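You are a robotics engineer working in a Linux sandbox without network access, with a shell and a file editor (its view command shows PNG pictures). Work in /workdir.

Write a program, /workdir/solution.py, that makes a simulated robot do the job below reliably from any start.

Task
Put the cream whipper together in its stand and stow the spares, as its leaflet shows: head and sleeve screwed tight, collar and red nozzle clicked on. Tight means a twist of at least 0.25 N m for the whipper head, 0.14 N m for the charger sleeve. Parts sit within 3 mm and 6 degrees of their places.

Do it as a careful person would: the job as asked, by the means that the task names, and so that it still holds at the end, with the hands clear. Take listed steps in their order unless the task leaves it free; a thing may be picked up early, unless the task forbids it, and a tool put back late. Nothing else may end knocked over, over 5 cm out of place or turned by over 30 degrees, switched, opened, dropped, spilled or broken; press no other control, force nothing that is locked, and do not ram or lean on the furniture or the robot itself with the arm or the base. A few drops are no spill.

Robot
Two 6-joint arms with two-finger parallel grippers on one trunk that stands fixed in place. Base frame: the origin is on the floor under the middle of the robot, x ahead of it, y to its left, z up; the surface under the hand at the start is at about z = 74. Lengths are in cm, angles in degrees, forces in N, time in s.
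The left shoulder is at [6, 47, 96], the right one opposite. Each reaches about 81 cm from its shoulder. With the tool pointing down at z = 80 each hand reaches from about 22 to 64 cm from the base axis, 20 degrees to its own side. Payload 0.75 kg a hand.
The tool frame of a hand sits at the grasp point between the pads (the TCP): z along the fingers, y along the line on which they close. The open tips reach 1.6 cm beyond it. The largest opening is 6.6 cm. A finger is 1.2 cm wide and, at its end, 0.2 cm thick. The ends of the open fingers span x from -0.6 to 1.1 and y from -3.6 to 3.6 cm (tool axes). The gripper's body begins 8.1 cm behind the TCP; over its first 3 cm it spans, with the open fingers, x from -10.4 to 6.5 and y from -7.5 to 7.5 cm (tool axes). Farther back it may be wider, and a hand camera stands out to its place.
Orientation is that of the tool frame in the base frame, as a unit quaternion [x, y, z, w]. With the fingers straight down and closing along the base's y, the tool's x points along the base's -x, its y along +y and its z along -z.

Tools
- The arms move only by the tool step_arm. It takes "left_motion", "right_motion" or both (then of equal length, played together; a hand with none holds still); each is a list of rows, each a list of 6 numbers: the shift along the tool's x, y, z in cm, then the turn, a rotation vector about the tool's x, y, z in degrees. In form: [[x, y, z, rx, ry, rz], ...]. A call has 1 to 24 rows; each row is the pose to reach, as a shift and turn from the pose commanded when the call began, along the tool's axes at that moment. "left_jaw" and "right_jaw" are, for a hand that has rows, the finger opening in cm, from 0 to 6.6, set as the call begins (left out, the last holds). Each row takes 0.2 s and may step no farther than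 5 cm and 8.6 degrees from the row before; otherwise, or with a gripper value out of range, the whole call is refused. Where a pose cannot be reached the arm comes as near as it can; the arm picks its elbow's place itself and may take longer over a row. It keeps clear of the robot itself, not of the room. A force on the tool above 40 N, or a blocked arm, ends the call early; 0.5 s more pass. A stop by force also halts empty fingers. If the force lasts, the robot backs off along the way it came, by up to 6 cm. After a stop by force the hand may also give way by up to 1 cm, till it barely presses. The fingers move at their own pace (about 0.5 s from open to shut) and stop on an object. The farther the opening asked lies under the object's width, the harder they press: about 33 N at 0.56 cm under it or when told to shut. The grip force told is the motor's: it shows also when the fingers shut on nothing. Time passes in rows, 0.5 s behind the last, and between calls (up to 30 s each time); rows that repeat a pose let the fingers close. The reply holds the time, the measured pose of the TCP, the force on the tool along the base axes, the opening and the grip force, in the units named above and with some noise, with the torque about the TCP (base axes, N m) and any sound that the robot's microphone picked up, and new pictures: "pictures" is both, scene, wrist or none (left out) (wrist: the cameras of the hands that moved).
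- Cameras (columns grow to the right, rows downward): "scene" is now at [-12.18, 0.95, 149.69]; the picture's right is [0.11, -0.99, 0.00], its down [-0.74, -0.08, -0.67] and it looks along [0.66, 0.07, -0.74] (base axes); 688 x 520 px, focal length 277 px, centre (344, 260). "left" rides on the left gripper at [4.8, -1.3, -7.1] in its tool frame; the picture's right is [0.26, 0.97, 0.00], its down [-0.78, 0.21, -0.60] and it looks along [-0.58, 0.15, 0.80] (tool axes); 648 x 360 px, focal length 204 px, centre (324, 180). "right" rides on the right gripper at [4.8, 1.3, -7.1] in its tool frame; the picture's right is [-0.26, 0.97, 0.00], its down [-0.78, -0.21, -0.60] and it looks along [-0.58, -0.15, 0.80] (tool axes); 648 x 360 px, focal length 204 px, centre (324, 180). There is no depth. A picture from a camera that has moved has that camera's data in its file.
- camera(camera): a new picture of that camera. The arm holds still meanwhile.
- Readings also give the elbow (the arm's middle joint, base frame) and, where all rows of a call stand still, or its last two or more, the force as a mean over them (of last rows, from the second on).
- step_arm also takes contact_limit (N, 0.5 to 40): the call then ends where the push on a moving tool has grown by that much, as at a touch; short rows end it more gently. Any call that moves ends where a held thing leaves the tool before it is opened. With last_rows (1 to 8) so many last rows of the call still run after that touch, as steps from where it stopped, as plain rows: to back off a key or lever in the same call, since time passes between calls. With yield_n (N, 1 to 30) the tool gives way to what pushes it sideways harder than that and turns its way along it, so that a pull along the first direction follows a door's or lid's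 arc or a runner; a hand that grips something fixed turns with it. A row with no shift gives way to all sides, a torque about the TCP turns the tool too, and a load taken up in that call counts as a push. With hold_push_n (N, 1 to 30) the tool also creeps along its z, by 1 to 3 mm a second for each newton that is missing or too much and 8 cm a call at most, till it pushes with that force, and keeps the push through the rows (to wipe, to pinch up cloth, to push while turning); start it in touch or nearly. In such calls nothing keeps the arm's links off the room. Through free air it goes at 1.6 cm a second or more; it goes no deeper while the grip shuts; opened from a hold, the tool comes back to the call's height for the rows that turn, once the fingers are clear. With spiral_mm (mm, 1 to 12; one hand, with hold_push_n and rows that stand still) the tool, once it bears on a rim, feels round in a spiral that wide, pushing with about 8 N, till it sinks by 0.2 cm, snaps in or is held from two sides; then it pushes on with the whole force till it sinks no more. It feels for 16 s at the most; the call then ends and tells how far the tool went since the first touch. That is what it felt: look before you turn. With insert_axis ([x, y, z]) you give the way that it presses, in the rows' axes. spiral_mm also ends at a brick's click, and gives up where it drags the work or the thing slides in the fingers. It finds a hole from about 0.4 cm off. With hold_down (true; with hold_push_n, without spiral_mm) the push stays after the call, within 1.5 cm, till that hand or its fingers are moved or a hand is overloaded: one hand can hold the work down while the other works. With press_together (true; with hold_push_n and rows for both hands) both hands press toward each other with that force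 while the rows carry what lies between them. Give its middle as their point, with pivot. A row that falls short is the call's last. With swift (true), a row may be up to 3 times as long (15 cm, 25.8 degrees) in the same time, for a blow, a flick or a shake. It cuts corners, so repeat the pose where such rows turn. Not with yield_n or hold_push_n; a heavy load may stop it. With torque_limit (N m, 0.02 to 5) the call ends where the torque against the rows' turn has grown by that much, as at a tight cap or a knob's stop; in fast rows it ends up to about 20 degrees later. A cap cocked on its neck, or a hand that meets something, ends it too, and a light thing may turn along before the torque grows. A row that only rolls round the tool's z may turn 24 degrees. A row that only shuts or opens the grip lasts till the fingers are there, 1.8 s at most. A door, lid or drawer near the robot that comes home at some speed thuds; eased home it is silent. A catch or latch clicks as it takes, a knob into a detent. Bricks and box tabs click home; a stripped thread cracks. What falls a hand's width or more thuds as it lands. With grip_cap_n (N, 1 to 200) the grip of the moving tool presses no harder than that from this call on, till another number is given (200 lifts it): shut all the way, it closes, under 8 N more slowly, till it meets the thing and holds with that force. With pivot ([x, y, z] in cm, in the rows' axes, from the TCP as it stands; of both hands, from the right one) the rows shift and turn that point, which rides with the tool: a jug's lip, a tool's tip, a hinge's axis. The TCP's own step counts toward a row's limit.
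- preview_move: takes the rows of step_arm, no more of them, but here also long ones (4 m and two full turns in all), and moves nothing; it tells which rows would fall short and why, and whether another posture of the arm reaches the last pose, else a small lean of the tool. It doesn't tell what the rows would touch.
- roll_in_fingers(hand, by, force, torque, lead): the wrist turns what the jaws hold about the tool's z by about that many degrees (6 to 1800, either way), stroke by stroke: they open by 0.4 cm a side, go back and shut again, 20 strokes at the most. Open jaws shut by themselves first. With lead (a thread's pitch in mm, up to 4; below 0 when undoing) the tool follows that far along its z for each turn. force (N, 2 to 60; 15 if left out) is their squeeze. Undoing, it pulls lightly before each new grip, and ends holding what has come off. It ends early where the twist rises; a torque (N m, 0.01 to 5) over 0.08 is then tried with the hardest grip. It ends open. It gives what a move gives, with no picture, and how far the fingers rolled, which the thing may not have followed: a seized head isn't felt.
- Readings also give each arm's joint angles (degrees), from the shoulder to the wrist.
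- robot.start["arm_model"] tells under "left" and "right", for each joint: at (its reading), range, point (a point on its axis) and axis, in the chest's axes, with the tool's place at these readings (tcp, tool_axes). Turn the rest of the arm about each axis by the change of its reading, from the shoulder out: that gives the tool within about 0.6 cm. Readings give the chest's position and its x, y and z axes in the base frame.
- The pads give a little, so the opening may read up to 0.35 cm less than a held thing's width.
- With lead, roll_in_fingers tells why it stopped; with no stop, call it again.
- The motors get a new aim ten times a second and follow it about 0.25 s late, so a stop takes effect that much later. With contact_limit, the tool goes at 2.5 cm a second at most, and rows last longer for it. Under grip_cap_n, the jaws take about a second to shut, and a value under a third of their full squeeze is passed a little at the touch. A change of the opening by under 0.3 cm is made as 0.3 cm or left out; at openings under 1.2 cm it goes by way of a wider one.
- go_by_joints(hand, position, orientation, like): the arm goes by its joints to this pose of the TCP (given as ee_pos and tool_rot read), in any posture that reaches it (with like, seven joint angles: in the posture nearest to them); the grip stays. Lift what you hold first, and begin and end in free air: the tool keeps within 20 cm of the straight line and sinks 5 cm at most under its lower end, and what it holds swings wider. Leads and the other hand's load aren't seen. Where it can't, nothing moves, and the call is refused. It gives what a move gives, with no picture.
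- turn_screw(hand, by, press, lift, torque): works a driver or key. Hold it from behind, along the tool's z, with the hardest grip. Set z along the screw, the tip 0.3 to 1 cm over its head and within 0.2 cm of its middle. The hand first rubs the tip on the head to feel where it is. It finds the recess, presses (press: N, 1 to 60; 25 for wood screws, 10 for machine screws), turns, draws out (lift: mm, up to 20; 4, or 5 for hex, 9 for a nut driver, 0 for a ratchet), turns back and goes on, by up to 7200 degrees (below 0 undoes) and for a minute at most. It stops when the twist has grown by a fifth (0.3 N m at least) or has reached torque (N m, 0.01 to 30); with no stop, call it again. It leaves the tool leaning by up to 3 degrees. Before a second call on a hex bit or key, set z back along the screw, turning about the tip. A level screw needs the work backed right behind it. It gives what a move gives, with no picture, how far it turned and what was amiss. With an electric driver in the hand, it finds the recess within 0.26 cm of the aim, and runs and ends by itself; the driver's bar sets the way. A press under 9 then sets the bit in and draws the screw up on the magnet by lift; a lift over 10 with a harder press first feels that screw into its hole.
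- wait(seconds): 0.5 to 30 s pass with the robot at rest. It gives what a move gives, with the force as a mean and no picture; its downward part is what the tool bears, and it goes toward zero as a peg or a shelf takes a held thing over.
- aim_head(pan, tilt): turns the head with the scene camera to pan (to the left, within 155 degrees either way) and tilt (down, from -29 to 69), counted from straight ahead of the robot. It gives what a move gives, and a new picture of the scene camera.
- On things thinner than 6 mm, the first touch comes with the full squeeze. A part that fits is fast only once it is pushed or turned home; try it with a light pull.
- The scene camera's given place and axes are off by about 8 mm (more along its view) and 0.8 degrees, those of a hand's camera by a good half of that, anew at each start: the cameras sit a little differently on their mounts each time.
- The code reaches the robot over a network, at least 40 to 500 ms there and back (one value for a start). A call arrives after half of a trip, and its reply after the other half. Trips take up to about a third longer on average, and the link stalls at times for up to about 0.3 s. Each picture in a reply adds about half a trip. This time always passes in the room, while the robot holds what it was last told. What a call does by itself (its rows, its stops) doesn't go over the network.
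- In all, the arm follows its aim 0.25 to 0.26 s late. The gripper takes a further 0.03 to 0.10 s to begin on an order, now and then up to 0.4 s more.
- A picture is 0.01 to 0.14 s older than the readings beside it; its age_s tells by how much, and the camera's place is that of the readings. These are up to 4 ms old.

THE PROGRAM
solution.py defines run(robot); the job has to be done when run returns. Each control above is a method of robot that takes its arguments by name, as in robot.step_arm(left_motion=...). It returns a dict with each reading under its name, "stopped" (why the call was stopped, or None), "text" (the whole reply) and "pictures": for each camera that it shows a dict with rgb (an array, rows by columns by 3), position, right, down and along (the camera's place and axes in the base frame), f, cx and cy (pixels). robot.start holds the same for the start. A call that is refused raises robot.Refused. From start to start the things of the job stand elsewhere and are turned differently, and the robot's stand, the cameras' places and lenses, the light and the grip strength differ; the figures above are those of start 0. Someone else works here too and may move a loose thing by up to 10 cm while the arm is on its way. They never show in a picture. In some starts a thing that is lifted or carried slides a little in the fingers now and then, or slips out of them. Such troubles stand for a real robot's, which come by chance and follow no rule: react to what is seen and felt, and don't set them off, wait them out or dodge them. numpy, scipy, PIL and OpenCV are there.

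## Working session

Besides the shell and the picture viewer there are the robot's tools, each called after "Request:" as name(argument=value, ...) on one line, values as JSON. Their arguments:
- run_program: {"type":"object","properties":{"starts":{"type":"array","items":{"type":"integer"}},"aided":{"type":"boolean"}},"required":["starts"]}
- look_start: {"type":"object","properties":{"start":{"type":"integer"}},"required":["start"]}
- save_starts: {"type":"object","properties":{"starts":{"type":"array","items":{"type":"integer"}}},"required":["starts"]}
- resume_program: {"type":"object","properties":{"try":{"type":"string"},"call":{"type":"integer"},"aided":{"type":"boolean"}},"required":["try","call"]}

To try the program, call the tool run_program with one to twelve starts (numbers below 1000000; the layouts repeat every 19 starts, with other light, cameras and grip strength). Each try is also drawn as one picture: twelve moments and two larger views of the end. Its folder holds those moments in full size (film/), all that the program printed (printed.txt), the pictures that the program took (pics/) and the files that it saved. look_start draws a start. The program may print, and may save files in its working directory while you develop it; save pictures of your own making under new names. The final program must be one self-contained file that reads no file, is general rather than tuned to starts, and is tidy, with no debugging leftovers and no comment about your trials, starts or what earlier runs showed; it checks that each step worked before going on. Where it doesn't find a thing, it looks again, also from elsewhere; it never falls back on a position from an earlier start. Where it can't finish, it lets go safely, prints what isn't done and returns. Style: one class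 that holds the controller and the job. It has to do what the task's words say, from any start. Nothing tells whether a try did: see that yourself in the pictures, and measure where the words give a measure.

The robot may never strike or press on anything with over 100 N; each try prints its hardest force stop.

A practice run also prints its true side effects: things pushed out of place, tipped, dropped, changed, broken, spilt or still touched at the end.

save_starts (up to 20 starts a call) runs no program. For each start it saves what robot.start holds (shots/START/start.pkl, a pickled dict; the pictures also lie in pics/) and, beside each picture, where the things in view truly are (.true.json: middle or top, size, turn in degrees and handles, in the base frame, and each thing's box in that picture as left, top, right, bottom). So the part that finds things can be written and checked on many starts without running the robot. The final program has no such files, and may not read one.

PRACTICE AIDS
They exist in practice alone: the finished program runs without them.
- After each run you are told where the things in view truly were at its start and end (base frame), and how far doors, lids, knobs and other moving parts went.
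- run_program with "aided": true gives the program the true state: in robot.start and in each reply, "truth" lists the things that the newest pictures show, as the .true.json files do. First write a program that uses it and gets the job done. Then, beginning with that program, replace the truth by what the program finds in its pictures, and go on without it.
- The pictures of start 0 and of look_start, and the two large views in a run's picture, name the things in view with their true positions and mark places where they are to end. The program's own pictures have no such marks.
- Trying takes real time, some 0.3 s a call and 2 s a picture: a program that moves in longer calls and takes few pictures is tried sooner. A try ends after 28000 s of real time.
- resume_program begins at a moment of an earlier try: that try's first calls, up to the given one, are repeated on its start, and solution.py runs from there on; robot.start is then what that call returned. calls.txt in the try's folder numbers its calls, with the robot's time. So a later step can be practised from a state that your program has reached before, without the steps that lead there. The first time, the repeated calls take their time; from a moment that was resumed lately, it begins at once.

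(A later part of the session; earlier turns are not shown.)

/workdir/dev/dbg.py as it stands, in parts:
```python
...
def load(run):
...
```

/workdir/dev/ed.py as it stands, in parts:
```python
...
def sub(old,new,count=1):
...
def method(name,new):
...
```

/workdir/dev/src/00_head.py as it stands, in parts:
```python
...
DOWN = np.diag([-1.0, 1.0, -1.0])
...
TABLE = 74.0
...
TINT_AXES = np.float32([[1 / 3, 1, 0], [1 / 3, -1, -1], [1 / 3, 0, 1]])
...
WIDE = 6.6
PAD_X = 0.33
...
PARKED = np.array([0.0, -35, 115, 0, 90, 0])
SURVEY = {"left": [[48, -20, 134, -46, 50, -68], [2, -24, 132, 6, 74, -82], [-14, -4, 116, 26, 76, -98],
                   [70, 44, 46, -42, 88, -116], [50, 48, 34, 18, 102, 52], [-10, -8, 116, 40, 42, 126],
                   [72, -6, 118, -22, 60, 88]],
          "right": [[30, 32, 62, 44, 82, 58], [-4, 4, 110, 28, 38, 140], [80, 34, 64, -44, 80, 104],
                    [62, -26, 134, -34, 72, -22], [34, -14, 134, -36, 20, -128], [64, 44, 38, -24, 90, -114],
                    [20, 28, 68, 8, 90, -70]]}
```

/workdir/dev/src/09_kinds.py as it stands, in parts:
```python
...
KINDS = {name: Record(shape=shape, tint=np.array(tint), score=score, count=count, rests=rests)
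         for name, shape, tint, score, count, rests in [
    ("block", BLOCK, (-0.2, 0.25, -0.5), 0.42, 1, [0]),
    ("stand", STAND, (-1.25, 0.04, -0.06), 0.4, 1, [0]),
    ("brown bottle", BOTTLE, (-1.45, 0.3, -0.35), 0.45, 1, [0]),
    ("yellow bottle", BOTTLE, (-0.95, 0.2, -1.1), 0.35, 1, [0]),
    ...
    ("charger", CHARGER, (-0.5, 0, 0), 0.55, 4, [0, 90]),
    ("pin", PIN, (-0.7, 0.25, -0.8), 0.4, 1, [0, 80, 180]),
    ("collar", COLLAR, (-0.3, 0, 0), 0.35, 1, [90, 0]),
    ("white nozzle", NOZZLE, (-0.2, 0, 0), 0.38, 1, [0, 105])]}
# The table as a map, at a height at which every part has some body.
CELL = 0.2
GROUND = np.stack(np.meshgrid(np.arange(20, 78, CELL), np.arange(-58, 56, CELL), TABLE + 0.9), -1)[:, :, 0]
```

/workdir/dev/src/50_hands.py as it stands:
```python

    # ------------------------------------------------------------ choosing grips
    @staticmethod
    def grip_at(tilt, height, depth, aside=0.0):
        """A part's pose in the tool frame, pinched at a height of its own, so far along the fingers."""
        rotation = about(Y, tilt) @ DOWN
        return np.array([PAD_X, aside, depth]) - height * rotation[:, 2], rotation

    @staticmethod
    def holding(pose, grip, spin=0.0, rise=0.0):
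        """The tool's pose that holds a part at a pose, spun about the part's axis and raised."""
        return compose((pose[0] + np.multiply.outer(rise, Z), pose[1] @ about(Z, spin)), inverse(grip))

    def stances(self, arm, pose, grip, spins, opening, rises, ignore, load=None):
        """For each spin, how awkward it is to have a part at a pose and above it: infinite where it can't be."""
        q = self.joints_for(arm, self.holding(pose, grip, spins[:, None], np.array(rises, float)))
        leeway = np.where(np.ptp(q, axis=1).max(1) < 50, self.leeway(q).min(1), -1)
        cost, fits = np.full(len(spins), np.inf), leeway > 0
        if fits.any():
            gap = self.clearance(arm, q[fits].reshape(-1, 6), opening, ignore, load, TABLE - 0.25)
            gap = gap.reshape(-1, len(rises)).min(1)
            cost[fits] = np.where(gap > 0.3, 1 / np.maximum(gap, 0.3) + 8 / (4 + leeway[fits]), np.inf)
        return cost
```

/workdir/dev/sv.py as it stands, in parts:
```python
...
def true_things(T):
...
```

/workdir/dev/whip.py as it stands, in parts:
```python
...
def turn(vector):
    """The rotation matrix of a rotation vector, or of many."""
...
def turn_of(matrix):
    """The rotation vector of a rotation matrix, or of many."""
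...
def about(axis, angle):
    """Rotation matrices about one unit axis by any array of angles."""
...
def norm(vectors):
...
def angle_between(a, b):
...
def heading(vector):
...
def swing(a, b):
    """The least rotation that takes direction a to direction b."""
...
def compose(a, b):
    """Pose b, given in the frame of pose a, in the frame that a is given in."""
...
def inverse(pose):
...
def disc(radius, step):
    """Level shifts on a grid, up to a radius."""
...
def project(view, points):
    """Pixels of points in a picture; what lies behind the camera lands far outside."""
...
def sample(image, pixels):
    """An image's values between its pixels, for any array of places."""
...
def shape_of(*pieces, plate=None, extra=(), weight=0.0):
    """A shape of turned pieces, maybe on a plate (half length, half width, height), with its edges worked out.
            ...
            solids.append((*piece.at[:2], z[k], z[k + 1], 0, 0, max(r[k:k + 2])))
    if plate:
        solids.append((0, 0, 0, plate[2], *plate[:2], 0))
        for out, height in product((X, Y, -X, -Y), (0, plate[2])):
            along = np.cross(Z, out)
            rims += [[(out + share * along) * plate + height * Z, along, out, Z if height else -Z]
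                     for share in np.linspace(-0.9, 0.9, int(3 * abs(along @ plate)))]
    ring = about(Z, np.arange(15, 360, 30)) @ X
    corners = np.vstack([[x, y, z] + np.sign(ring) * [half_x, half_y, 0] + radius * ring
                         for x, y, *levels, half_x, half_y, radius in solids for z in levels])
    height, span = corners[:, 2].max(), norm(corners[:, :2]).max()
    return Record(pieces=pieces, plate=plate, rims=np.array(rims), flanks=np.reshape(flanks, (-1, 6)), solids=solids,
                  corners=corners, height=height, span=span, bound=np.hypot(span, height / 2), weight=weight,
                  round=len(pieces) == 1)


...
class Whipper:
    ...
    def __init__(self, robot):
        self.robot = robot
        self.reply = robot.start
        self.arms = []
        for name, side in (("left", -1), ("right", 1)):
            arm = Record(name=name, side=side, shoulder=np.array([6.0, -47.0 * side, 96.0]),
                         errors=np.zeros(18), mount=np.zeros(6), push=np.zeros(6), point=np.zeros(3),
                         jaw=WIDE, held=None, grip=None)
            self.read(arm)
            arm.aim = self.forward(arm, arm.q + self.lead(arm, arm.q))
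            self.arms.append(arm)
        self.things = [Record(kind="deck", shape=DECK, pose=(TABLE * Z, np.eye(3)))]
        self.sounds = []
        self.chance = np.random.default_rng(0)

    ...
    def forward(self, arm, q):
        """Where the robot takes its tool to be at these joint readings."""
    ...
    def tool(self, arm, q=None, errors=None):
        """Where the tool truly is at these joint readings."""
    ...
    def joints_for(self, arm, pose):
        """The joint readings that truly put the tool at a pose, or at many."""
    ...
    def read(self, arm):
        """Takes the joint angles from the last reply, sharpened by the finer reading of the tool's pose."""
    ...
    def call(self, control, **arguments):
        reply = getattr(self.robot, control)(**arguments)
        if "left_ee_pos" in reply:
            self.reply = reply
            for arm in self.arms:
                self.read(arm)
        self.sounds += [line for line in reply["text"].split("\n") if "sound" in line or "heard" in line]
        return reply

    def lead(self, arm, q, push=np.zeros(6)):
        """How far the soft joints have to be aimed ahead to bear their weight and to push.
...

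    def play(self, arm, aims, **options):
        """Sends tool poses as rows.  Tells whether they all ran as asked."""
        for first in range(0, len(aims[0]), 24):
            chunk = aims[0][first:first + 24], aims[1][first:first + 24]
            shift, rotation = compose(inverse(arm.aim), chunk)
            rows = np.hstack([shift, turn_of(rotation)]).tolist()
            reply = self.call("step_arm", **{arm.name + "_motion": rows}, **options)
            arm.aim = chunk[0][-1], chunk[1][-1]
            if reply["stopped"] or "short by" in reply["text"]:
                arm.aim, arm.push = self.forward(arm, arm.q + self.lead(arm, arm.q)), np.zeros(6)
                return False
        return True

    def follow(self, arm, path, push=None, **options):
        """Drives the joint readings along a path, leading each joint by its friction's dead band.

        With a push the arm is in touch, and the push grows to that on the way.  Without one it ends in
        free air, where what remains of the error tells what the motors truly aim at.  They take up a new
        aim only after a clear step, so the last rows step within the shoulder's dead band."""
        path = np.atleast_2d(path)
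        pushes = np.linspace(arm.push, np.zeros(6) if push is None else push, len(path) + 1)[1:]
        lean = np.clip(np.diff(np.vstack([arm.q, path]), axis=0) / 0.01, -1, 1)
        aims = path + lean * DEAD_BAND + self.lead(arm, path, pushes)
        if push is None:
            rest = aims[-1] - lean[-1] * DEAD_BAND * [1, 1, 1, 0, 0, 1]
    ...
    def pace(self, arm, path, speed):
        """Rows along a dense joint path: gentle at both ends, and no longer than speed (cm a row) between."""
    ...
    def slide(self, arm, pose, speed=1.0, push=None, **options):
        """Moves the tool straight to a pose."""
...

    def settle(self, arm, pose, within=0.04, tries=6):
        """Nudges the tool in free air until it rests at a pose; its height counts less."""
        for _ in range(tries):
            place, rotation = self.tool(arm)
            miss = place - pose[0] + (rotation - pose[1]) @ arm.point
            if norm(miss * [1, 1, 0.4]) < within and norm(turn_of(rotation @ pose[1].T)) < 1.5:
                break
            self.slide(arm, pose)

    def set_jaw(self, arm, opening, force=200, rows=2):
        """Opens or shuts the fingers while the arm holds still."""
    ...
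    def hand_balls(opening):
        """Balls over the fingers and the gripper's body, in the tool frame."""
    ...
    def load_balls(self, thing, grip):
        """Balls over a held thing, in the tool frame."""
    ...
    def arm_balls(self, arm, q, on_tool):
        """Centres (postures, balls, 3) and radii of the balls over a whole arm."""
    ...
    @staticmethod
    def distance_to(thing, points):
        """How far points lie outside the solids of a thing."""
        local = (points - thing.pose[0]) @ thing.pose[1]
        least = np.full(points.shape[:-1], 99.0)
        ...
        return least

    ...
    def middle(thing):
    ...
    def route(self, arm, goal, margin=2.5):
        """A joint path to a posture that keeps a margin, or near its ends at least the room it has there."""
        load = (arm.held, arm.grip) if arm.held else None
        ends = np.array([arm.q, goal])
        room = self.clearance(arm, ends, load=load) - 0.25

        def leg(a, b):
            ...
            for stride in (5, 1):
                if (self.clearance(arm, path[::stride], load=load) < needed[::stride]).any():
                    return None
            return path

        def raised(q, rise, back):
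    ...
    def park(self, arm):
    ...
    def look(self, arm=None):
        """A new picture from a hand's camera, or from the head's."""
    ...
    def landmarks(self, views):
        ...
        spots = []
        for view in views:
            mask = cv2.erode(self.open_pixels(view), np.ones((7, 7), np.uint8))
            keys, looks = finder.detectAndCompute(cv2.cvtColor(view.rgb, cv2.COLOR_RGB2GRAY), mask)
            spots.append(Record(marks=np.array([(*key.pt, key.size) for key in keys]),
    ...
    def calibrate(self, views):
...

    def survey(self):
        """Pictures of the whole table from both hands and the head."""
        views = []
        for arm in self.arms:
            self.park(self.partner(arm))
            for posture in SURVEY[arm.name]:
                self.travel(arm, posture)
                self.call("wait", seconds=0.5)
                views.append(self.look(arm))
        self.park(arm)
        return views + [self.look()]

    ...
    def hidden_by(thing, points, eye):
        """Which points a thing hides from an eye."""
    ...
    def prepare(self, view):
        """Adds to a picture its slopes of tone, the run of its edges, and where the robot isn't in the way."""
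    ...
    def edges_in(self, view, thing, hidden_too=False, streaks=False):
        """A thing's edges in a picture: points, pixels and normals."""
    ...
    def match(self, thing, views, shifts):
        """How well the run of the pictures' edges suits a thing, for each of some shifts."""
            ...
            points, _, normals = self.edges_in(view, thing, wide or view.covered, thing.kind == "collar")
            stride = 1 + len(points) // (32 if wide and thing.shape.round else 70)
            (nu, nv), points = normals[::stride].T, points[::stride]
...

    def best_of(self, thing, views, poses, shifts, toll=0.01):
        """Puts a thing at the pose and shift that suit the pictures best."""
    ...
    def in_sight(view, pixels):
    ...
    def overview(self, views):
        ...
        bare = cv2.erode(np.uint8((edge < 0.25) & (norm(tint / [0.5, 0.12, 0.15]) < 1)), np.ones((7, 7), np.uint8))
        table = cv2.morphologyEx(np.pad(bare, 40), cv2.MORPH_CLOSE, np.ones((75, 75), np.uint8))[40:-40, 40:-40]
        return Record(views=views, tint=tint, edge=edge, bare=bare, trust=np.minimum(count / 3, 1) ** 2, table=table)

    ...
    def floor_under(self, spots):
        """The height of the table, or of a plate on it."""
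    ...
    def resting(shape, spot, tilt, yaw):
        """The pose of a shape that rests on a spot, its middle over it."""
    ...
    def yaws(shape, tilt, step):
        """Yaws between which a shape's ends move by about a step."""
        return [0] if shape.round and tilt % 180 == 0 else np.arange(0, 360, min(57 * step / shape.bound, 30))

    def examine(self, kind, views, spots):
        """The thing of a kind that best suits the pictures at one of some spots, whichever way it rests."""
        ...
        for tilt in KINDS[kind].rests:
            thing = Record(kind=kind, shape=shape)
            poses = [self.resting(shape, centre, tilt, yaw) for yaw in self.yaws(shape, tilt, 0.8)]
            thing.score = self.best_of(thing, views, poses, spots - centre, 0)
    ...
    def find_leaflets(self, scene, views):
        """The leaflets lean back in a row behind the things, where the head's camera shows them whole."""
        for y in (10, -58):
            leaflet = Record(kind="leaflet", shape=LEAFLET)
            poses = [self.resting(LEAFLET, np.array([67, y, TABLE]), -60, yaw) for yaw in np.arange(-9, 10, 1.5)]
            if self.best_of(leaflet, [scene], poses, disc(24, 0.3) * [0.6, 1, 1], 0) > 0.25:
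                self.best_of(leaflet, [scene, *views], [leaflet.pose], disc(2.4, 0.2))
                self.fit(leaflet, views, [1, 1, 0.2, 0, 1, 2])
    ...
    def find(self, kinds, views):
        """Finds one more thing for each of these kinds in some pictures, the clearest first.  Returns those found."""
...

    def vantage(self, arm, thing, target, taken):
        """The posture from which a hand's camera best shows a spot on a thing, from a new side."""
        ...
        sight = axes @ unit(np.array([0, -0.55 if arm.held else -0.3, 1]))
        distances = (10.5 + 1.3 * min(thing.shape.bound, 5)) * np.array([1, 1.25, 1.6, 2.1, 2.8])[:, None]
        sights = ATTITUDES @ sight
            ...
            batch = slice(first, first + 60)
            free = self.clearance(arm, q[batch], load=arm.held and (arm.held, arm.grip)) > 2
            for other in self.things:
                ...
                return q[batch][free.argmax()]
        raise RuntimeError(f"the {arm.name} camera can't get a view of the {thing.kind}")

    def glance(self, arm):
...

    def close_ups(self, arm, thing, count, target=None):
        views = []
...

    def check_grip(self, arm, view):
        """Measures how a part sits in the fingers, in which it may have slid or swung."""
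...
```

```bash
cd /workdir && ./py - <<'E'
from ed import *
import re
s=open('dev/src/00_head.py').read()
s=s[:s.index('SURVEY =')]+'''SURVEY = {"left": [[-14, -4, 116, 26, 76, -98], [2, -24, 132, 6, 74, -82], [14, -2, 114, -34, 48, -138],
                   [48, -20, 134, -46, 50, -68], [60, -16, 130, -44, 70, -42], [70, 44, 46, -42, 88, -116],
                   [50, 48, 34, 18, 102, 52], [72, -6, 118, -22, 60, 88], [-10, -8, 116, 40, 42, 126]],
          "right": [[-6, -38, 154, 58, 20, 120], [-4, 4, 110, 28, 38, 140], [-4, 16, 96, 58, 62, 58],
                    [30, 32, 62, 44, 82, 58], [80, 34, 64, -44, 80, 104], [62, -26, 134, -34, 72, -22],
                    [34, -14, 134, -36, 20, -128], [64, 44, 38, -24, 90, -114], [38, 16, 88, -38, 74, -138],
                    [20, 28, 68, 8, 90, -70], [22, -20, 124, -24, 54, -68]]}
# A grip's tilts against a part's axis, and its spins about that axis.
TILTS = np.arange(-150, 151, 10.0)
SPINS = np.arange(0, 360, 10.0)
'''
open('dev/src/00_head.py','w').write(s)
sub('''    corners = np.vstack([[x, y, z] + np.sign(ring) * [half_x, half_y, 0] + radius * ring
                         for x, y, *levels, half_x, half_y, radius in solids for z in levels])''','''    corners = np.vstack([[x, y, z] + np.sign(ring) * [half_x, half_y, 0] + radius * ring
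                         for x, y, *levels, half_x, half_y, radius in solids for z in levels])
    knobs = [solid for solid in solids if solid[0] or solid[1]]''')
sub("round=len(pieces) == 1)","knobs=knobs)")
sub("thing.shape.round else","not thing.shape.knobs else")
sub("if shape.round and tilt","if not shape.knobs and tilt")
method('cover','''
    @staticmethod
    def cover(thing, views):
        """Blots a thing's turned pieces out of the pictures, so that their edges aren't taken for another's."""
        corners = (thing.pose[0] + thing.shape.corners @ thing.pose[1].T).reshape(len(thing.shape.solids), -1, 3)
        for view, (solid, points) in product(views, zip(thing.shape.solids, corners)):
            view.covered = True
            if solid[-1] and ((points - view.pose[0]) @ view.pose[1][:, 2]).min() > 0.5:
                outline = cv2.convexHull(project(view, points).round().astype(np.int32))
                for image in (view.open, view.grain):
                    cv2.fillConvexPoly(image, outline, 0)
                    cv2.polylines(image, [outline], True, 0, 2 if thing.shape.plate else 4)
''')
method('chart','''
    def chart(self, view, ground):
        """Adds to a picture where it shows each spot of the ground, and in what tint against the bare table."""
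        view.ground, sight = np.float32(project(view, ground).clip(-9, 9999)), view.pose[0] - ground
        view.shown = self.in_sight(view, view.ground) & (sight[..., 2] > 0.45 * norm(sight))
        for thing in self.things:
            if thing.kind == "leaflet":
                view.shown[view.shown.copy()] = ~self.hidden_by(thing, ground[view.shown], view.pose[0])
        view.tints = np.log(sample(view.rgb, view.ground) + np.float32(8)) @ TINT_AXES
        table = view.shown & (np.abs(ground - [42, 5, TABLE]) < [18, 40, 1]).all(-1)
        view.tints -= np.median(view.tints[table if table.sum() > 0.2 * view.shown.sum() else view.shown], 0)
''')
sub('''        for view in views:
            self.chart(view)
''','''        for view in views:
            self.chart(view, GROUND + Z * (self.floor_under(GROUND)[..., None] - TABLE))
''')
sub("np.pad(bare, 40), cv2.MORPH_CLOSE, np.ones((75, 75), np.uint8))[40:-40, 40:-40]","np.pad(bare, 50), cv2.MORPH_CLOSE, np.ones((95, 95), np.uint8))[50:-50, 50:-50]")
sub("self.best_of(leaflet, [scene, *views], [leaflet.pose], disc(2.4, 0.2))","self.best_of(leaflet, views, [(leaflet.pose[0], pose[1]) for pose in poses], disc(7, 0.3))")
sub('''("pin", PIN, (-0.7, 0.25, -0.8), 0.4, 1, [0, 80, 180])''','''("pin", PIN, (-0.7, 0.25, -0.8), 0.4, 1, [0, 90, 180])''')
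sub("thing = Record(kind=kind, shape=shape)","thing = Record(kind=kind, shape=shape, host=None)",2)
sub('Record(kind="leaflet", shape=LEAFLET)','Record(kind="leaflet", shape=LEAFLET, host=None)')
sub('pose=(TABLE * Z, np.eye(3)))]','pose=(TABLE * Z, np.eye(3)), host=None)]\n        self.unknown = []')
method('distance_to','''
    @staticmethod
    def distance_to(thing, points, knobs_only=False):
        """How far points lie outside the solids of a thing, or just those beside its axis."""
        local = (points - thing.pose[0]) @ thing.pose[1]
        least = np.full(points.shape[:-1], 99.0)
        for x, y, low, high, half_x, half_y, radius in thing.shape.knobs if knobs_only else thing.shape.solids:
            over_x, over_y = np.abs(local[..., 0] - x) - half_x, np.abs(local[..., 1] - y) - half_y
            aside = (np.hypot(np.maximum(over_x, 0), np.maximum(over_y, 0))
                     + np.minimum(np.maximum(over_x, over_y), 0) - radius)
            above = np.maximum(low - local[..., 2], local[..., 2] - high)
            least = np.minimum(least, np.hypot(np.maximum(aside, 0), np.maximum(above, 0))
                               + np.minimum(np.maximum(aside, above), 0))
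        return least
''')
method('clearance','''
    def clearance(self, arm, q, opening=None, work=None):
        """The least gap (up to 5 cm) between an arm with its load and all else, for each posture.

        With a part to work on, that part doesn't count, the fingertips may come close to the table, and
        gaps count for less the farther they are from the fingers."""
        on_tool = self.hand_balls(arm.opening if opening is None else opening)
        if arm.held and not work:
            on_tool = np.vstack([on_tool, self.load_balls(arm.held, arm.grip)])
        centres, radii = self.arm_balls(arm, q, on_tool)
        gaps = np.minimum((centres[..., 2] - TABLE - radii) * np.where(bool(work) & (radii < 0.1), 8, 1), 5.0)
        for thing in self.things + self.unknown:
            near = norm(centres - self.middle(thing)) < thing.shape.bound + radii + 5
            if near.any() and thing is not arm.held:
                gaps[near] = np.minimum(gaps[near], self.distance_to(thing, centres[near], thing is work)
                                        - np.broadcast_to(radii, near.shape)[near])
        partner = self.partner(arm)
        theirs, their_radii = self.arm_balls(partner, partner.q, np.array([(0, 0, -2, 6), (-2, 0, -11, 11)]))
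        for centre, radius in zip(theirs[0], their_radii):
            near = norm(centres[:, 0] - centre) < 40
            gaps[near] = np.minimum(gaps[near], norm(centres[near] - centre) - radii - radius)
        return (gaps / (1 + 0.7 * np.minimum(radii, 2.2)) if work else gaps).min(1)
''')
sub("        load = (arm.held, arm.grip) if arm.held else None\n","")
sub("self.clearance(arm, ends, load=load)","self.clearance(arm, ends)")
sub("path[::stride], load=load)","path[::stride])")
sub(", load=arm.held and (arm.held, arm.grip))",")")
method('travel','''
    def travel(self, arm, goal):
        """Takes an arm through free air to a posture, with the other arm out of the way."""
        if goal is not PARKED:
            self.park(self.partner(arm))
        for speed in (3.5, 2.0, 1.2):
            if self.follow(arm, self.pace(arm, self.route(arm, np.array(goal, float)), speed)):
                if np.abs(arm.q - goal).max() < 4:
                    return
        raise RuntimeError(f"the {arm.name} arm is held up on its way")
''')
method('survey','''
    def survey(self):
        """Pictures of the whole table from both hands."""
        views = []
        for arm in self.arms:
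            for posture in SURVEY[arm.name]:
                self.travel(arm, posture)
                self.call("wait", seconds=0.5)
                views.append(self.look(arm))
        return views
''')
method('play','''
    def play(self, arm, aims, **options):
        """Sends tool poses as rows, with more between where a step is too long.  Tells whether all ran as asked."""
        poses = [arm.aim]
        for pose in zip(*aims):
            shift, rotation = pose[0] - poses[-1][0], turn_of(pose[1] @ poses[-1][1].T)
            count = int(max(norm(shift) / 4.9, norm(rotation) / 8.4)) + 1
            poses += [(pose[0] - share * shift, turn(-share * rotation) @ pose[1])
                      for share in np.arange(count)[::-1] / count]
        for first in range(1, len(poses), 24):
            chunk = poses[first:first + 24]
            rows = [[*shift, *turn_of(rotation)] for shift, rotation in (compose(inverse(arm.aim), each) for each in chunk)]
            reply = self.call("step_arm", **{arm.name + "_motion": np.array(rows).tolist()}, **options)
            arm.aim = chunk[-1]
            if reply["stopped"] or "short by" in reply["text"]:
                arm.aim, arm.push = self.forward(arm, arm.q + self.lead(arm, arm.q)), np.zeros(6)
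            if arm.held and ("left the tool" in reply["text"] or arm.opening < GRIPS[arm.held.kind].width - 0.6):
                thing, arm.held = arm.held, None
                self.forget(thing, self.tool(arm)[0])
                raise RuntimeError(f"the {thing.kind} slipped out of the fingers")
            if arm.aim is not chunk[-1]:
                return False
        return True
''')
sub('''        self.sounds += [line for line in reply["text"].split("\\n") if "sound" in line or "heard" in line]\n''','''        self.snaps += any("heard" in line and "snap" in line for line in reply["text"].split("\\n"))\n''')
sub("        self.sounds = []\n","        self.snaps = 0\n        self.last_seen = {}\n")
sub('''        for _ in range(tries):
            place, rotation = self.tool(arm)''','''        for tried in range(tries):
            place, rotation = self.tool(arm)''')
sub("if norm(miss * [1, 1, 0.4]) < within and","if norm(miss * [1, 1, 0.4]) < within * (1 + tried / 3) and")
sub("within=0.04, tries=6","within=0.05, tries=5")
s=open('dev/src/09_kinds.py').read()
s=s.replace('# The table as','''# Where each part is pinched (height on the part, depth along the fingers, offset), its width there, and the squeeze.
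GRIPS = {name: Record(pinch=pinch, width=width, force=force) for name, pinch, width, force in [
    ("flask", (10.8, 1.0, 0), 5.04, 200), ("seal", (0.95, 1.1, 2.09), 0.82, 15), ("head", (1.3, 0.9, 0), 6.0, 200),
    ("pin", (1.3, 1.15, 0), 1.2, 200), ("collar", (1.2, 1.05, 0), 2.1, 200), ("charger", (5.0, 0.8, 0), 1.8, 200),
    ("sleeve", (4.7, 0.85, 0), 3.1, 200),
    *[(colour + " nozzle", (0.85, 1.15, 0), 1.68, 200) for colour in ("red", "white", "blue")]]}
# The leaflet's steps.  seat is the place of the part's foot on its host.  Above the seat, the part hangs free at
# clear, may bear on a rim at rim, and is surely in below caught.  slack is its play to the sides.
STEPS = [Record(**{"clear": rim, "click": False, "press": None, "thread": None, **more},
                kind=kind, host=host, seat=np.array(seat), rim=rim, caught=caught, slack=slack)
         for kind, host, seat, rim, caught, slack, more in [
    ("flask", "stand", CUP.at + 1.4 * Z, 2.0, 1.2, 0.2, {}),
    ("seal", "flask", 10.7 * Z, 0.8, 0.62, 0.2, {"press": (1.1, 4.0)}),
    ("head", "flask", 10.2 * Z, 1.6, 1.1, 0.16, {"thread": Record(pitch=0.233, twist=0.25, press=27, lift=2.5)}),
    ("pin", "head", OUTLET.top - 0.88 * Z, 0.88, 0.55, 0.13, {}),
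    ("collar", "head", OUTLET.at + 2.6 * Z, 0.82, 0.5, 0.11, {"clear": 1.65, "click": True, "press": (2.03, 1.3)}),
    ("red nozzle", "head", OUTLET.at + 4.65 * Z, 0.8, 0.5, 0.15, {"click": True, "press": (2.5, 0.5)}),
    ("charger", "head", INLET.at + 2.4 * Z, 1.6, 0.7, 0.3, {"clear": 2.8}),
    ("sleeve", "head", INLET.top - 1.4 * Z, 1.4, 0.95, 0.11,
     {"clear": 5.1, "thread": Record(pitch=0.15, twist=0.14, press=20, lift=0)}),
    ("white nozzle", "stand", PEGS[0].at + 1.4 * Z, 0.85, 0.45, 0.18, {}),
    ("blue nozzle", "stand", PEGS[1].at + 1.4 * Z, 0.85, 0.45, 0.18, {}),
    *[("charger", "stand", tube.at + 1.4 * Z, 2.0, 0.9, 0.3, {"clear": 3.2}) for tube in TUBES]]]
# The table as''')
open('dev/src/09_kinds.py','w').write(s)
method('check_grip','')
method('close_ups','''
    def close_ups(self, arm, thing, target, count=2, distance=None):
        views = []
        for _ in range(count):
            self.travel(arm, self.vantage(arm, thing, target, distance or 10.5 + 1.3 * min(thing.shape.bound, 5), views))
            views.append(self.glance(arm))
        return views

    def take_stock(self):
        """Calibrates the arms and finds all things, keeping high above them meanwhile."""
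        self.unknown = [Record(shape=UNSEEN, pose=(TABLE * Z, np.eye(3)))]
        self.call("aim_head", pan=-3, tilt=50)
        views = self.survey()
        self.calibrate(views)
        self.park(self.arms[1])
        self.find_leaflets(self.glance(None), [self.prepare(view) for view in views])
        plates = self.find(["block", "stand"], views)
        drop = np.mean([thing.pose[0][2] - TABLE for thing in plates] or [0])
        for arm in self.arms:
            arm.errors[14] -= drop
        for each in views + self.things[1:]:
            each.pose = each.pose[0] - drop * Z, each.pose[1]
        self.find([name for name, kind in KINDS.items() if not kind.shape.plate for _ in range(kind.count)], views)
        for name in ("stand", *GRIPS):
            while sum(thing.kind == name for thing in self.things) < KINDS[name].count:
                self.search(name)
        self.unknown = []

    def nearest_arm(self, place):
        return min(self.arms, key=lambda arm: norm(arm.shoulder - place))

    def forget(self, thing, place):
        """Drops a thing from those that are known, and notes where to look for it first."""
        self.things = [each for each in self.things if each is not thing]
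        self.last_seen[thing.kind] = np.array([*place[:2], TABLE])

    def search(self, kind):
        """Looks for a thing from several sides: where it was seen last, then ever farther off."""
        spots = np.array(list(product((31, 47, 63), range(-32, 50, 15), [TABLE])))
        spots = spots[np.all([self.distance_to(thing, spots + 2 * Z) > 0 for thing in self.things
                              if thing.kind in ("deck", "leaflet")], 0)]
        if kind in self.last_seen:
            spots = [self.last_seen[kind], *spots[norm(spots - self.last_seen[kind]).argsort()]]
        unknown = self.unknown
        blanket = shape_of(extra=[(50, 0, 0, KINDS[kind].shape.height, 35, 70, 0)])
        try:
            for spot in spots:
                arm = self.nearest_arm(spot)
                self.set_jaw(arm, WIDE)
                self.unknown = unknown + [Record(shape=blanket, pose=(TABLE * Z, np.eye(3)))]
                for thing in self.find([kind], self.close_ups(arm, None, spot + 2 * Z, 4, 22)):
                    return thing
        finally:
            self.unknown = unknown
        raise LookupError(f"the {kind} is nowhere to be seen")

    def riders(self, host):
        """All that is mounted on a thing, from the bottom up."""
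        return [each for thing in self.things if thing.host is host for each in (thing, *self.riders(thing))]

    def refit(self, thing, views, reach):
        """Corrects a thing's pose by some pictures, and with it all that it bears.  Tells whether they show it."""
        before, riders = thing.pose, self.riders(thing)
        yaws = [yaw for yaw in self.yaws(thing.shape, round(angle_between(thing.pose[1][:, 2], Z), -1), 0.4)
                if min(yaw, 360 - yaw) * thing.shape.bound < 80 * reach]
        score = self.best_of(thing, views, [(before[0], about(Z, yaw) @ before[1]) for yaw in yaws], disc(reach, 0.08))
        self.fit(thing, views, [0.2, 0.2, 0.1, 0, 0, 5 * (len(yaws) > 1)])
        if max(score, self.match(thing, views, np.zeros((1, 3)))[0]) < 0.45 * KINDS[thing.kind].score:
            thing.pose = before
            return False
        for rider in riders:
            rider.pose = compose(thing.pose, compose(inverse(before), rider.pose))
        return True

    def inspect(self, arm, part):
        """Measures how a loose part lies, from close by.  Returns the pictures."""
        self.set_jaw(arm, WIDE)
        views = self.close_ups(arm, part, self.middle(part))
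        spots = self.middle(part) + disc(1.2, 0.1)
        spots[:, 2] = self.floor_under(self.middle(part))
        self.forget(part, self.middle(part))
        found = self.examine(part.kind, views, spots, 0.3)
        if found.score < 0.5 * KINDS[part.kind].score:
            raise RuntimeError(f"the {part.kind} isn't where it was")
        part.pose = found.pose
        self.things.append(part)
        return views

    def inspect_seat(self, arm, step):
        """Measures where the host of a step stands, from close by.  Returns the pictures."""
        self.set_jaw(arm, WIDE)
        host = self.named(step.host)
        views = self.close_ups(arm, host, self.seat(step)[0] + step.rim * Z)
        if self.refit(host, views, 1.5):
            return views
        stand = self.named("stand")
        riders = self.riders(stand)
        for thing in (*riders, stand):
            self.forget(thing, thing.pose[0])
        moved = self.search("stand")
        for rider in riders:
            rider.pose = compose(moved.pose, compose(inverse(stand.pose), rider.pose))
        self.things[-1], stand.pose = stand, moved.pose
        self.things += riders
        raise RuntimeError(f"the {step.host} wasn't where it had been")

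    def named(self, kind):
        return next(thing for thing in self.things if thing.kind == kind)

    def seat(self, step):
        return compose(self.named(step.host).pose, (step.seat, np.eye(3)))[0], np.eye(3)
''')
sub("def vantage(self, arm, thing, target, taken):","def vantage(self, arm, thing, target, distance, taken):")
sub("distances = (10.5 + 1.3 * min(thing.shape.bound, 5)) * np.array","distances = distance * np.array")
sub("can't get a view of the {thing.kind}","can't get a clear view")
sub("def examine(self, kind, views, spots):","def examine(self, kind, views, spots, step=0.8):")
sub("self.yaws(shape, tilt, 0.8)","self.yaws(shape, tilt, step)")
sub("DECK = ","UNSEEN = shape_of(extra=[(55, -15, 0, 16.5, 35, 75, 0), (76.5, -15, 0, 27, 13.5, 75, 0)])\nDECK = ")
open('dev/src/50_hands.py','w').write('''
    # ------------------------------------------------------------ choosing grips
    @staticmethod
    def grip_at(tilt, height, depth, aside=0.0, across=PAD_X):
        """A part's pose in the tool frame, pinched at a height of its own, so far along the fingers."""
        rotation = about(Y, tilt) @ DOWN
        return np.array([across, aside, depth]) - height * rotation[..., 2], rotation

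    @staticmethod
    def holding(pose, grip, spin=0.0, rise=0.0):
        """The tool's pose that holds a part at a pose, spun about the part's axis and raised."""
        place, rotation = compose((pose[0] + np.multiply.outer(rise, Z), pose[1] @ about(Z, spin)), inverse(grip))
        return place, np.broadcast_to(rotation, place.shape + (3,)).copy()

    def stances(self, arm, part, pose, grips, rises, opening):
        """How awkward it is to have a part at a pose and above it, by grip and spin: infinite where it can't be."""
        tools = self.holding(pose, [each[..., None, None, :, :] if each is grips[1] else each[..., None, None, :]
                                    for each in grips], SPINS[:, None], np.array(rises, float))
        q, (_, roll, dip) = self.joints_for(arm, tools), np.moveaxis(tools[1][..., 0, 2, :], -1, 0)
        leeway = np.where(np.ptp(q, axis=-2).max(-1) < 50, self.leeway(q).min(-1), -1)
        cost, fits = np.full(leeway.shape, np.inf), (leeway > 0) & (np.abs(roll) < 0.6) & (dip < 0.1)
        if fits.any():
            gap = self.clearance(arm, q[fits].reshape(-1, 6), min(opening, WIDE), part).reshape(-1, len(rises)).min(1)
            cost[fits] = (np.where(gap > 0.12, 0.6 / np.maximum(gap, 0.12), np.inf) + 6 / (4 + leeway[fits])
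                          + 2 * np.abs(roll[fits]) + np.maximum(62 - q[fits][:, 0, 2], 0) / 15)
        return cost

    def options(self, part, pose, rises, room):
        """The stances of both arms at all tilts of a part's usual grip, with some room between the fingers."""
        usual = GRIPS[part.kind]
        grips = self.grip_at(TILTS, *usual.pinch)
        costs = [self.stances(arm, part, pose, grips, rises, usual.width + room) for arm in self.arms]
        return costs + np.abs(TILTS[:, None] - 15) / 160

    def free_spots(self, part, count):
        """Spots in reach of both arms with the most room around them."""
        spots = disc(16, 2) * [0.55, 1, 1] + [39, 0, TABLE]
        room = np.min([self.distance_to(thing, spots + 0.9 * Z) - thing.shape.height / 4
                       for thing in self.things if thing is not part], 0)
        room, chosen = np.minimum(room, 6) - 0.15 * norm(spots - [33, 0, TABLE]), []
        for _ in range(count):
            chosen.append(spots[room.argmax()])
            room[norm(spots - chosen[-1]) < 6] = -99
        return chosen

    def stopovers(self, part):
        """Poses in which a part could be set down on the way, each with its options."""
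        for spot, tilt in product(self.free_spots(part, 3), KINDS[part.kind].rests):
            lying = tilt % 180 > 0
            for yaw in range(0, 360, 30) if lying else [0]:
                pose = self.resting(part.shape, spot, tilt, yaw)
                corners = pose[0] + part.shape.corners @ pose[1].T
                if all(self.distance_to(thing, corners).min() > 1 for thing in self.things if thing is not part):
                    shaky = not lying and part.shape.height > 5 * part.shape.pieces[0].r[1]
                    yield pose, self.options(part, pose, (0, 1.5, 3), 1.3) + shaky

    def plan(self, part, step):
        """The easiest way to get a part to its seat: cost, arm, tilt and spin, and where to set it down first."""
        taking = self.options(part, part.pose, (0, 1.5, 3), 1.3)
        giving = self.options(part, self.seat(step), (0.1, step.rim, step.clear + 1), 0.7).min(2)
        ways = [(taking.min(2) + giving, None)]
        if ways[0][0].min() > 6:
            ways += [(taking.min(2) + stop.min(2) + (stop.min(2) + giving).min() + 0.5, pose)
                     for pose, stop in self.stopovers(part)]
        costs, stopover = min(ways, key=lambda way: way[0].min())
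        side, tilt = np.unravel_index(costs.argmin(), costs.shape)
        return Record(cost=costs.min(), arm=self.arms[side], stopover=stopover,
                      grip=self.grip_at(TILTS[tilt], *GRIPS[part.kind].pinch), spin=SPINS[taking[side, tilt].argmin()])

    # ------------------------------------------------------------ taking and leaving
    def pick(self, arm, part, grip, spin, views):
        """Takes a loose part, after a last look from right above it."""
        usual = GRIPS[part.kind]
        arm.point = np.array([PAD_X, 0, usual.pinch[1]])
        self.set_jaw(arm, usual.width + 1.3)
        self.travel(arm, self.joints_for(arm, self.holding(part.pose, grip, spin, 3.5)))
        view = self.glance(arm)
        if self.is_gone(part, view) or not self.refit(part, [*views, view], 0.3):
            raise RuntimeError(f"the {part.kind} has moved")
        self.settle(arm, self.holding(part.pose, grip, spin, 3.2), 0.15, 2)
        goal = self.holding(part.pose, grip, spin)
        if not self.slide(arm, goal) or norm(self.tool(arm)[0] - goal[0]) > 0.9:
            raise RuntimeError(f"the fingers don't get around the {part.kind}")
        self.settle(arm, goal, 0.07, 3)
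        self.shut(arm, part, grip)
        self.lift(arm, 3.5)

    def is_gone(self, thing, view):
        """Whether a picture should show a good part of a thing, and doesn't."""
        shown = len(self.edges_in(view, thing)[0])
        return shown > 30 and self.match(thing, [view], disc(0.4, 0.06)).max() < 0.35 * KINDS[thing.kind].score

    def shut(self, arm, part, grip):
        """Shuts the fingers on a part, which they square up and centre between them."""
        usual = GRIPS[part.kind]
        self.set_jaw(arm, 0, usual.force, 6)
        if not -0.45 < arm.opening - usual.width < 0.15:
            raise RuntimeError(f"the fingers didn't get the {part.kind}")
        place, rotation = compose(inverse(self.tool(arm)), part.pose)
        pinched = (place + rotation[:, 2] * usual.pinch[0]) * [1, 0, 1] + grip[0] * Y
        rotation = swing(rotation[:, 2], rotation[:, 2] * [1, 0, 1]) @ rotation
        arm.held, arm.grip = part, (pinched - rotation[:, 2] * usual.pinch[0], rotation)

    def lift(self, arm, rise):
        place, rotation = self.tool(arm)
        self.slide(arm, (place + rise * Z, rotation))

    def carried(self, arm):
        """The pose of the part in a hand."""
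        arm.held.pose = compose(self.tool(arm), arm.grip)
        return arm.held.pose

    def lower(self, arm, pose, spin, rise, force, speed=0.25):
        """Moves a held part down toward a pose with a push.  Returns by how much its foot then misses the pose."""
        self.slide(arm, self.holding(pose, arm.grip, spin, rise), speed, np.r_[-force * Z, 0, 0, 0])
        return self.carried(arm)[0] - pose[0]

    def release(self, arm, rise=3.0):
        """Takes the push off, opens the fingers a little and draws them up."""
        self.follow(arm, np.tile(arm.q, (2, 1)), np.zeros(6))
        part, arm.held = arm.held, None
        self.set_jaw(arm, GRIPS[part.kind].width + 0.7, rows=3)
        if rise:
            self.lift(arm, rise)

    def hover(self, arm, pose, rises):
        """Carries a held part to above a pose.  Returns the spin that suits the arm."""
        costs = self.stances(arm, arm.held, pose, arm.grip, rises, GRIPS[arm.held.kind].width + 0.7)
        if np.isinf(costs.min()):
            costs = self.stances(arm, arm.held, pose, arm.grip, np.maximum(rises, 0.5), arm.opening + 0.4)
        if np.isinf(costs.min()):
            raise RuntimeError(f"the {arm.held.kind} can't be placed in this grip")
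        self.travel(arm, self.joints_for(arm, self.holding(pose, arm.grip, SPINS[costs.argmin()], rises[-1])))
        return SPINS[costs.argmin()]

    def set_down(self, arm, pose):
        """Puts a held part on the table."""
        part = arm.held
        spin = self.hover(arm, pose, (0, 1.5, 3))
        self.settle(arm, self.holding(pose, arm.grip, spin, 1), 0.15, 2)
        miss = self.lower(arm, pose, spin, -0.05, 1.5)
        part.pose = pose[0] + miss * [1, 1, 0], part.pose[1] if part.shape.knobs else pose[1]
        self.release(arm)

    # ------------------------------------------------------------ joining
    def insert(self, arm, step, views):
        """Brings a held part into its seat.  Where it bears on the rim, it is tried again beside that place."""
        host = self.named(step.host)
        spin = self.hover(arm, self.seat(step), (0.1, step.rim, step.clear + 1))
        self.carried(arm)
        view = self.glance(arm)
        if self.is_gone(host, view) or not self.refit(host, [*views, view], 0.3):
            raise RuntimeError(f"the {step.host} has moved")
        seat, arm.point, snaps = self.seat(step), arm.grip[0], self.snaps
        shifts = disc(0.6, 0.04)
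        belief = (1 + (norm(shifts) / 0.15) ** 2) ** -2.0
        reach = np.exp(-0.5 * (norm(shifts[:, None] - shifts) / 0.1) ** 2)
        rise = step.clear
        for _ in range(16):
            aim = seat[0] + shifts[(reach @ belief).argmax()], seat[1]
            self.settle(arm, self.holding(aim, arm.grip, spin, rise + 0.35), 0.4 * step.slack, 4)
            miss = self.lower(arm, aim, spin, step.caught - 0.4, 3, max(0.2, rise / 8))
            if step.click and miss[2] < step.rim + 0.3 and (miss[2] < step.caught or step.clear == step.rim):
                for force in range(8, 30, 4):
                    if self.snaps == snaps:
                        miss = self.lower(arm, aim, spin, max(miss[2] - 0.3, 0), force, 0.15)
            if miss[2] < step.caught or self.snaps > snaps:
                if not step.click:
                    self.lower(arm, (aim[0] + miss * [1, 1, 0], aim[1]), spin, max(miss[2] - 0.8, 0), 4)
                return self.snaps > snaps
            belief *= np.where(norm((seat[0] + shifts - aim[0] - miss)[:, :2]) < step.slack, 0.15, 1)
            rise = max(step.rim, miss[2])
        raise RuntimeError(f"the {step.kind} doesn't go into its place")

    def best_stance(self, part, grips, rises, opening, rate):
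        """The arm, the grip's number and the costs of its spins that rate best for work on a mounted part."""
        choices = [(arm, k, costs) for arm in self.arms
                   for k, costs in enumerate(self.stances(arm, part, (part.pose[0], np.eye(3)), grips, rises, opening))]
        arm, k, costs = min(choices, key=lambda choice: rate(*choice[1:]))
        if np.isinf(costs.min()):
            raise RuntimeError(f"no hand gets at the {part.kind}")
        return arm, (grips[0][k], grips[1][k]), costs

    def press(self, part, step):
        """Presses a part home with the lower corners of both fingertips.  Tells whether it clicked."""
        height, opening = step.press
        tilts, pose, snaps = np.arange(-50, 51, 10.0), (part.pose[0], np.eye(3)), self.snaps
        grips = self.grip_at(tilts, height, 1.55)
        grips = grips[0] + np.outer(0.45 * np.sign(tilts), X), grips[1]
        arm, grip, costs = self.best_stance(part, grips, (0.4, 2), opening,
                                            lambda k, costs: costs.min() + abs(tilts[k]) / 40)
        spin, arm.point = SPINS[costs.argmin()], grip[0] + height * grip[1][:, 2]
        self.travel(arm, self.joints_for(arm, self.holding(pose, grip, spin, 2.5)))
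        self.set_jaw(arm, opening, rows=4)
        self.settle(arm, self.holding(pose, grip, spin, 1.1), 0.08)
        for force in (2, 8, 14, 20, 27):
            if self.snaps == snaps:
                self.slide(arm, self.holding(pose, grip, spin), 0.15, np.r_[-force * Z, 0, 0, 0])
        sunk = compose(self.tool(arm), grip)[0][2] - pose[0][2] < 0.3
        self.follow(arm, np.tile(arm.q, (2, 1)), np.zeros(6))
        self.lift(arm, 2.5)
        return self.snaps > snaps or sunk and not step.click

    @staticmethod
    def stroke_of(costs):
        """The longest run of easy spins, clockwise."""
        easy = np.tile(costs < costs.min() + 1.2, 2)
        lengths = [np.append(easy[first:first + 17], False).argmin() for first in range(len(costs))]
        return (np.argmax(lengths) + np.arange(max(lengths)))[::-1]

    def screw(self, part, step):
        """Screws a part down stroke by stroke, until the twist stands well above that of running freely.

        The push on the part keeps the flask from turning in its cup."""
        usual, thread, seat = GRIPS[part.kind], step.thread, self.seat(step)
        tilts, lifts = np.arange(-60, 61, 10.0), (0.3, thread.lift + 0.5)
        self.forget(part, seat[0])
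        try:
            arm, grip, costs = self.best_stance(part, self.grip_at(tilts, *usual.pinch), lifts, usual.width + 1,
                                                lambda k, costs: costs.min() + abs(tilts[k]) / 40
                                                + 20 / (len(self.stroke_of(costs)) + 0.1))
        finally:
            self.things.append(part)
        stroke, turned, running, excesses = self.stroke_of(costs), 0.0, [], [0.0]
        arm.point = np.array([PAD_X, 0, usual.pinch[1]])
        self.set_jaw(arm, usual.width + 0.8)
        for count in range(45):
            pose = seat[0] + Z * thread.pitch * max(3 - turned / 360, 0), seat[1]
            part.pose = pose[0], about(Z, heading(part.pose[1][:, 0]))
            free = self.stances(arm, part, pose, grip, (0, 1), usual.width + 0.8) < costs + 1.2
            first = 10.0 * stroke[free[stroke % len(SPINS)].argmax()]
            if count:
                self.follow(arm, self.pace(arm, self.joints_for(arm, self.holding(
                    pose, grip, np.r_[spin, np.linspace(spin, first, 20)], np.r_[0, np.full(20, thread.lift)])), 2))
            else:
                self.travel(arm, self.joints_for(arm, self.holding(pose, grip, first, 3)))
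            self.settle(arm, self.holding(pose, grip, first), 0.15, 2)
            self.shut(arm, part, grip)
            spin = first
            while spin > 10 * stroke[-1] + 1:
                tightening = excesses[-1] > 0.08
                spins = np.linspace(spin, max(spin - (4 if tightening else 20), 10 * stroke[-1]), 6)
                push = np.r_[-(thread.press if tightening else 12) * Z, 0, 0, 0]
                level = np.r_[pose[0][:2], max(self.carried(arm)[0][2], pose[0][2] - 0.5)], pose[1]
                path = self.joints_for(arm, self.holding(level, grip, spins))
                self.follow(arm, np.vstack([path[[0] * 3 * (push != arm.push).any()], self.pace(arm, path, 2)]), push)
                spin, turned = spins[-1], turned + spin - spins[-1]
                twist = self.twist(arm, pose[0])
                usual_twist = [value for where, value in sorted(running, key=lambda each: abs(each[0] - spin))[:5]]
                excesses.append(twist - np.median(usual_twist) if len(running) > 8 else 0.0)
                if excesses[-1] < 0.08:
                    running.append((spin, twist))
                if tightening and (excesses[-1] > thread.twist + 0.11 or min(excesses[-5:]) > thread.twist + 0.02):
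                    part.pose = seat[0], about(Z, heading(self.carried(arm)[1][:, 0]))
                    return self.release(arm)
            self.carried(arm)
            self.release(arm, 0)
            if turned > 2200:
                break
        raise RuntimeError(f"the {part.kind} doesn't come tight")

    def twist(self, arm, axis):
        """The torque on a hand about an upright axis."""
        lever = (self.tool(arm)[0] - axis) / 100
        return self.reply[arm.name + "_ft_torque"][2] + np.cross(lever, self.reply[arm.name + "_force"])[2]

    # ------------------------------------------------------------ the job
    def bring(self, step):
        """Fetches the part for a step, by way of the table where one grip won't do, and puts it in."""
        loose = [thing for thing in self.things if thing.kind == step.kind and not thing.host] or [self.search(step.kind)]
        part = loose[0] if len(loose) == 1 else min(loose, key=lambda thing: self.plan(thing, step).cost)
        for _ in range(4):
            views = self.inspect(self.nearest_arm(part.pose[0]), part)
            way = self.plan(part, step)
            if np.isinf(way.cost):
                raise RuntimeError(f"no hand gets the {part.kind} to its place")
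            if way.arm is not views[0].arm:
                views = self.inspect(way.arm, part)
            if way.stopover:
                self.pick(way.arm, part, way.grip, way.spin, views)
                self.set_down(way.arm, way.stopover)
                continue
            seat_views = self.inspect_seat(way.arm, step)
            self.pick(way.arm, part, way.grip, way.spin, views)
            part.fast = self.insert(way.arm, step, seat_views)
            part.host, part.pose = self.named(step.host), (self.seat(step)[0], about(Z, heading(part.pose[1][:, 0])))
            self.mounted[id(step)] = part
            return self.release(way.arm)
        raise RuntimeError(f"the {part.kind} gets no nearer to its place")

    def do(self, step):
        if id(step) not in self.mounted:
            self.bring(step)
        part = self.mounted[id(step)]
        if step.thread:
            self.screw(part, step)
        elif step.press and not part.fast and not self.press(part, step):
            raise RuntimeError(f"the {part.kind} doesn't go home")

    def recover(self):
        """Gets both hands empty and clear after something went wrong."""
        for arm in self.arms:
            if arm.held and not arm.held.host:
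                self.lift(arm, 4)
                stops = [(self.stances(arm, arm.held, pose, arm.grip, (0.3, 3), arm.opening + 1).min(), pose)
                         for pose, _ in self.stopovers(arm.held)]
                self.set_down(arm, min(stops, key=lambda stop: stop[0])[1])
            elif self.clearance(arm, arm.q)[0] < 2:
                self.follow(arm, np.tile(arm.q, (2, 1)), np.zeros(6))
                arm.held = None
                self.set_jaw(arm, max(arm.jaw, arm.opening + 0.8), rows=3)
                self.lift(arm, 4)

    def work(self, first=0):
        for step in STEPS[first:]:
            for attempt in range(6):
                try:
                    if attempt:
                        self.recover()
                    self.do(step)
                    break
                except RuntimeError as trouble:
                    print(f"{step.kind}: {trouble}")
            else:
                raise RuntimeError("gave up")
''')
sub("        self.last_seen = {}\n","        self.last_seen = {}\n        self.mounted = {}\n")
sub("id(step)","step.number",0)
sub("kind=kind, host=host, seat","number=number, kind=kind, host=host, seat")
sub("for kind, host, seat, rim, caught, slack, more in [","for number, (kind, host, seat, rim, caught, slack, more) in enumerate([")
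sub("for tube in TUBES]]]","for tube in TUBES]])]")
E
cat > /tmp/c.py <<'E'
from det import *
for s in map(int,sys.argv[1:]):
    w,V,T=survey(s,False);t0=time.time()
    for a in w.arms: a.q=PARKED
    w.things+=[Record(kind=k,pose=p,host=None,shape=KINDS[k].shape if k in KINDS else LEAFLET) for k,p in pickle.load(open(f'dev/cal/things_{s}.pkl','rb'))[1:]]
    for t in true_things(T):
        k=[k for k in KINDS if k.startswith(t.kind+' n') or k==t.kind][0]
        if not any(x.kind==k and norm(w.middle(x)-w.middle(t))<2.5 for x in w.things):
            if k!='charger': w.things=[x for x in w.things if x.kind!=k]
            t.kind=k;t.host=None;w.things.append(t)
    txt=str(s)
    for st in STEPS:
        L=[t for t in w.things if t.kind==st.kind and not t.host];P=[w.plan(t,st) for t in L];i=np.argmin([p.cost for p in P]);p,t=P[i],L[i]
        txt+=' %s:%s%d%s%.0f'%(st.kind[:3],p.arm.name[0],round(turn_of(p.grip[1]@DOWN)[1]),'S' if p.stopover else '/',p.cost)
        t.host=w.named(st.host);t.pose=w.seat(st)[0],about(Z,s*77.)
        if st.thread:
            u=GRIPS[t.kind];tl=np.arange(-60,61,10.);w.forget(t,t.pose[0])
            try:
                a,g,c=w.best_stance(t,w.grip_at(tl,*u.pinch),(.3,st.thread.lift+.5),u.width+1,lambda k,c:c.min()+abs(tl[k])/40+20/(len(w.stroke_of(c))+.1));txt+='[%s%d %d]'%(a.name[0],round(turn_of(g[1]@DOWN)[1]),10*len(w.stroke_of(c))-10)
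            except RuntimeError: txt+='[NO]'
            w.things.append(t)
    print(txt,'%.0fs'%(time.time()-t0),flush=True)
E
(./py /tmp/c.py 19 20 > /tmp/o1 &  ./py /tmp/c.py 27 > /tmp/o2; wait); cat /tmp/o1 /tmp/o2
```

```text
19 fla:l20/1 sea:l-150/inf hea:l20/2[l0 160] pin:r0S8 col:l90/3 red:r120S9 cha:l10/1 sle:l-80/3[l0 160] whi:r40/6 blu:l0/2 cha:l40/2 cha:l20/2 cha:l20/2 24s
20 fla:l20/1 sea:l-150/inf hea:l20/2[l20 130] pin:l30/4 col:l60/3 red:l70/3 cha:l30/1 sle:l-90/3[l20 120] whi:l40/3 blu:r20/2 cha:r40/2 cha:r30/2 cha:r30/2 9s
27 fla:l20/1 sea:l-150/inf hea:l10/2[l0 160] pin:l40/4 col:l90/3 red:l80/3 cha:l20/1 sle:r90/4[l10 160] whi:l20/2 blu:l20/2 cha:l50/2 cha:r70/3 cha:l-150/inf 26s
```

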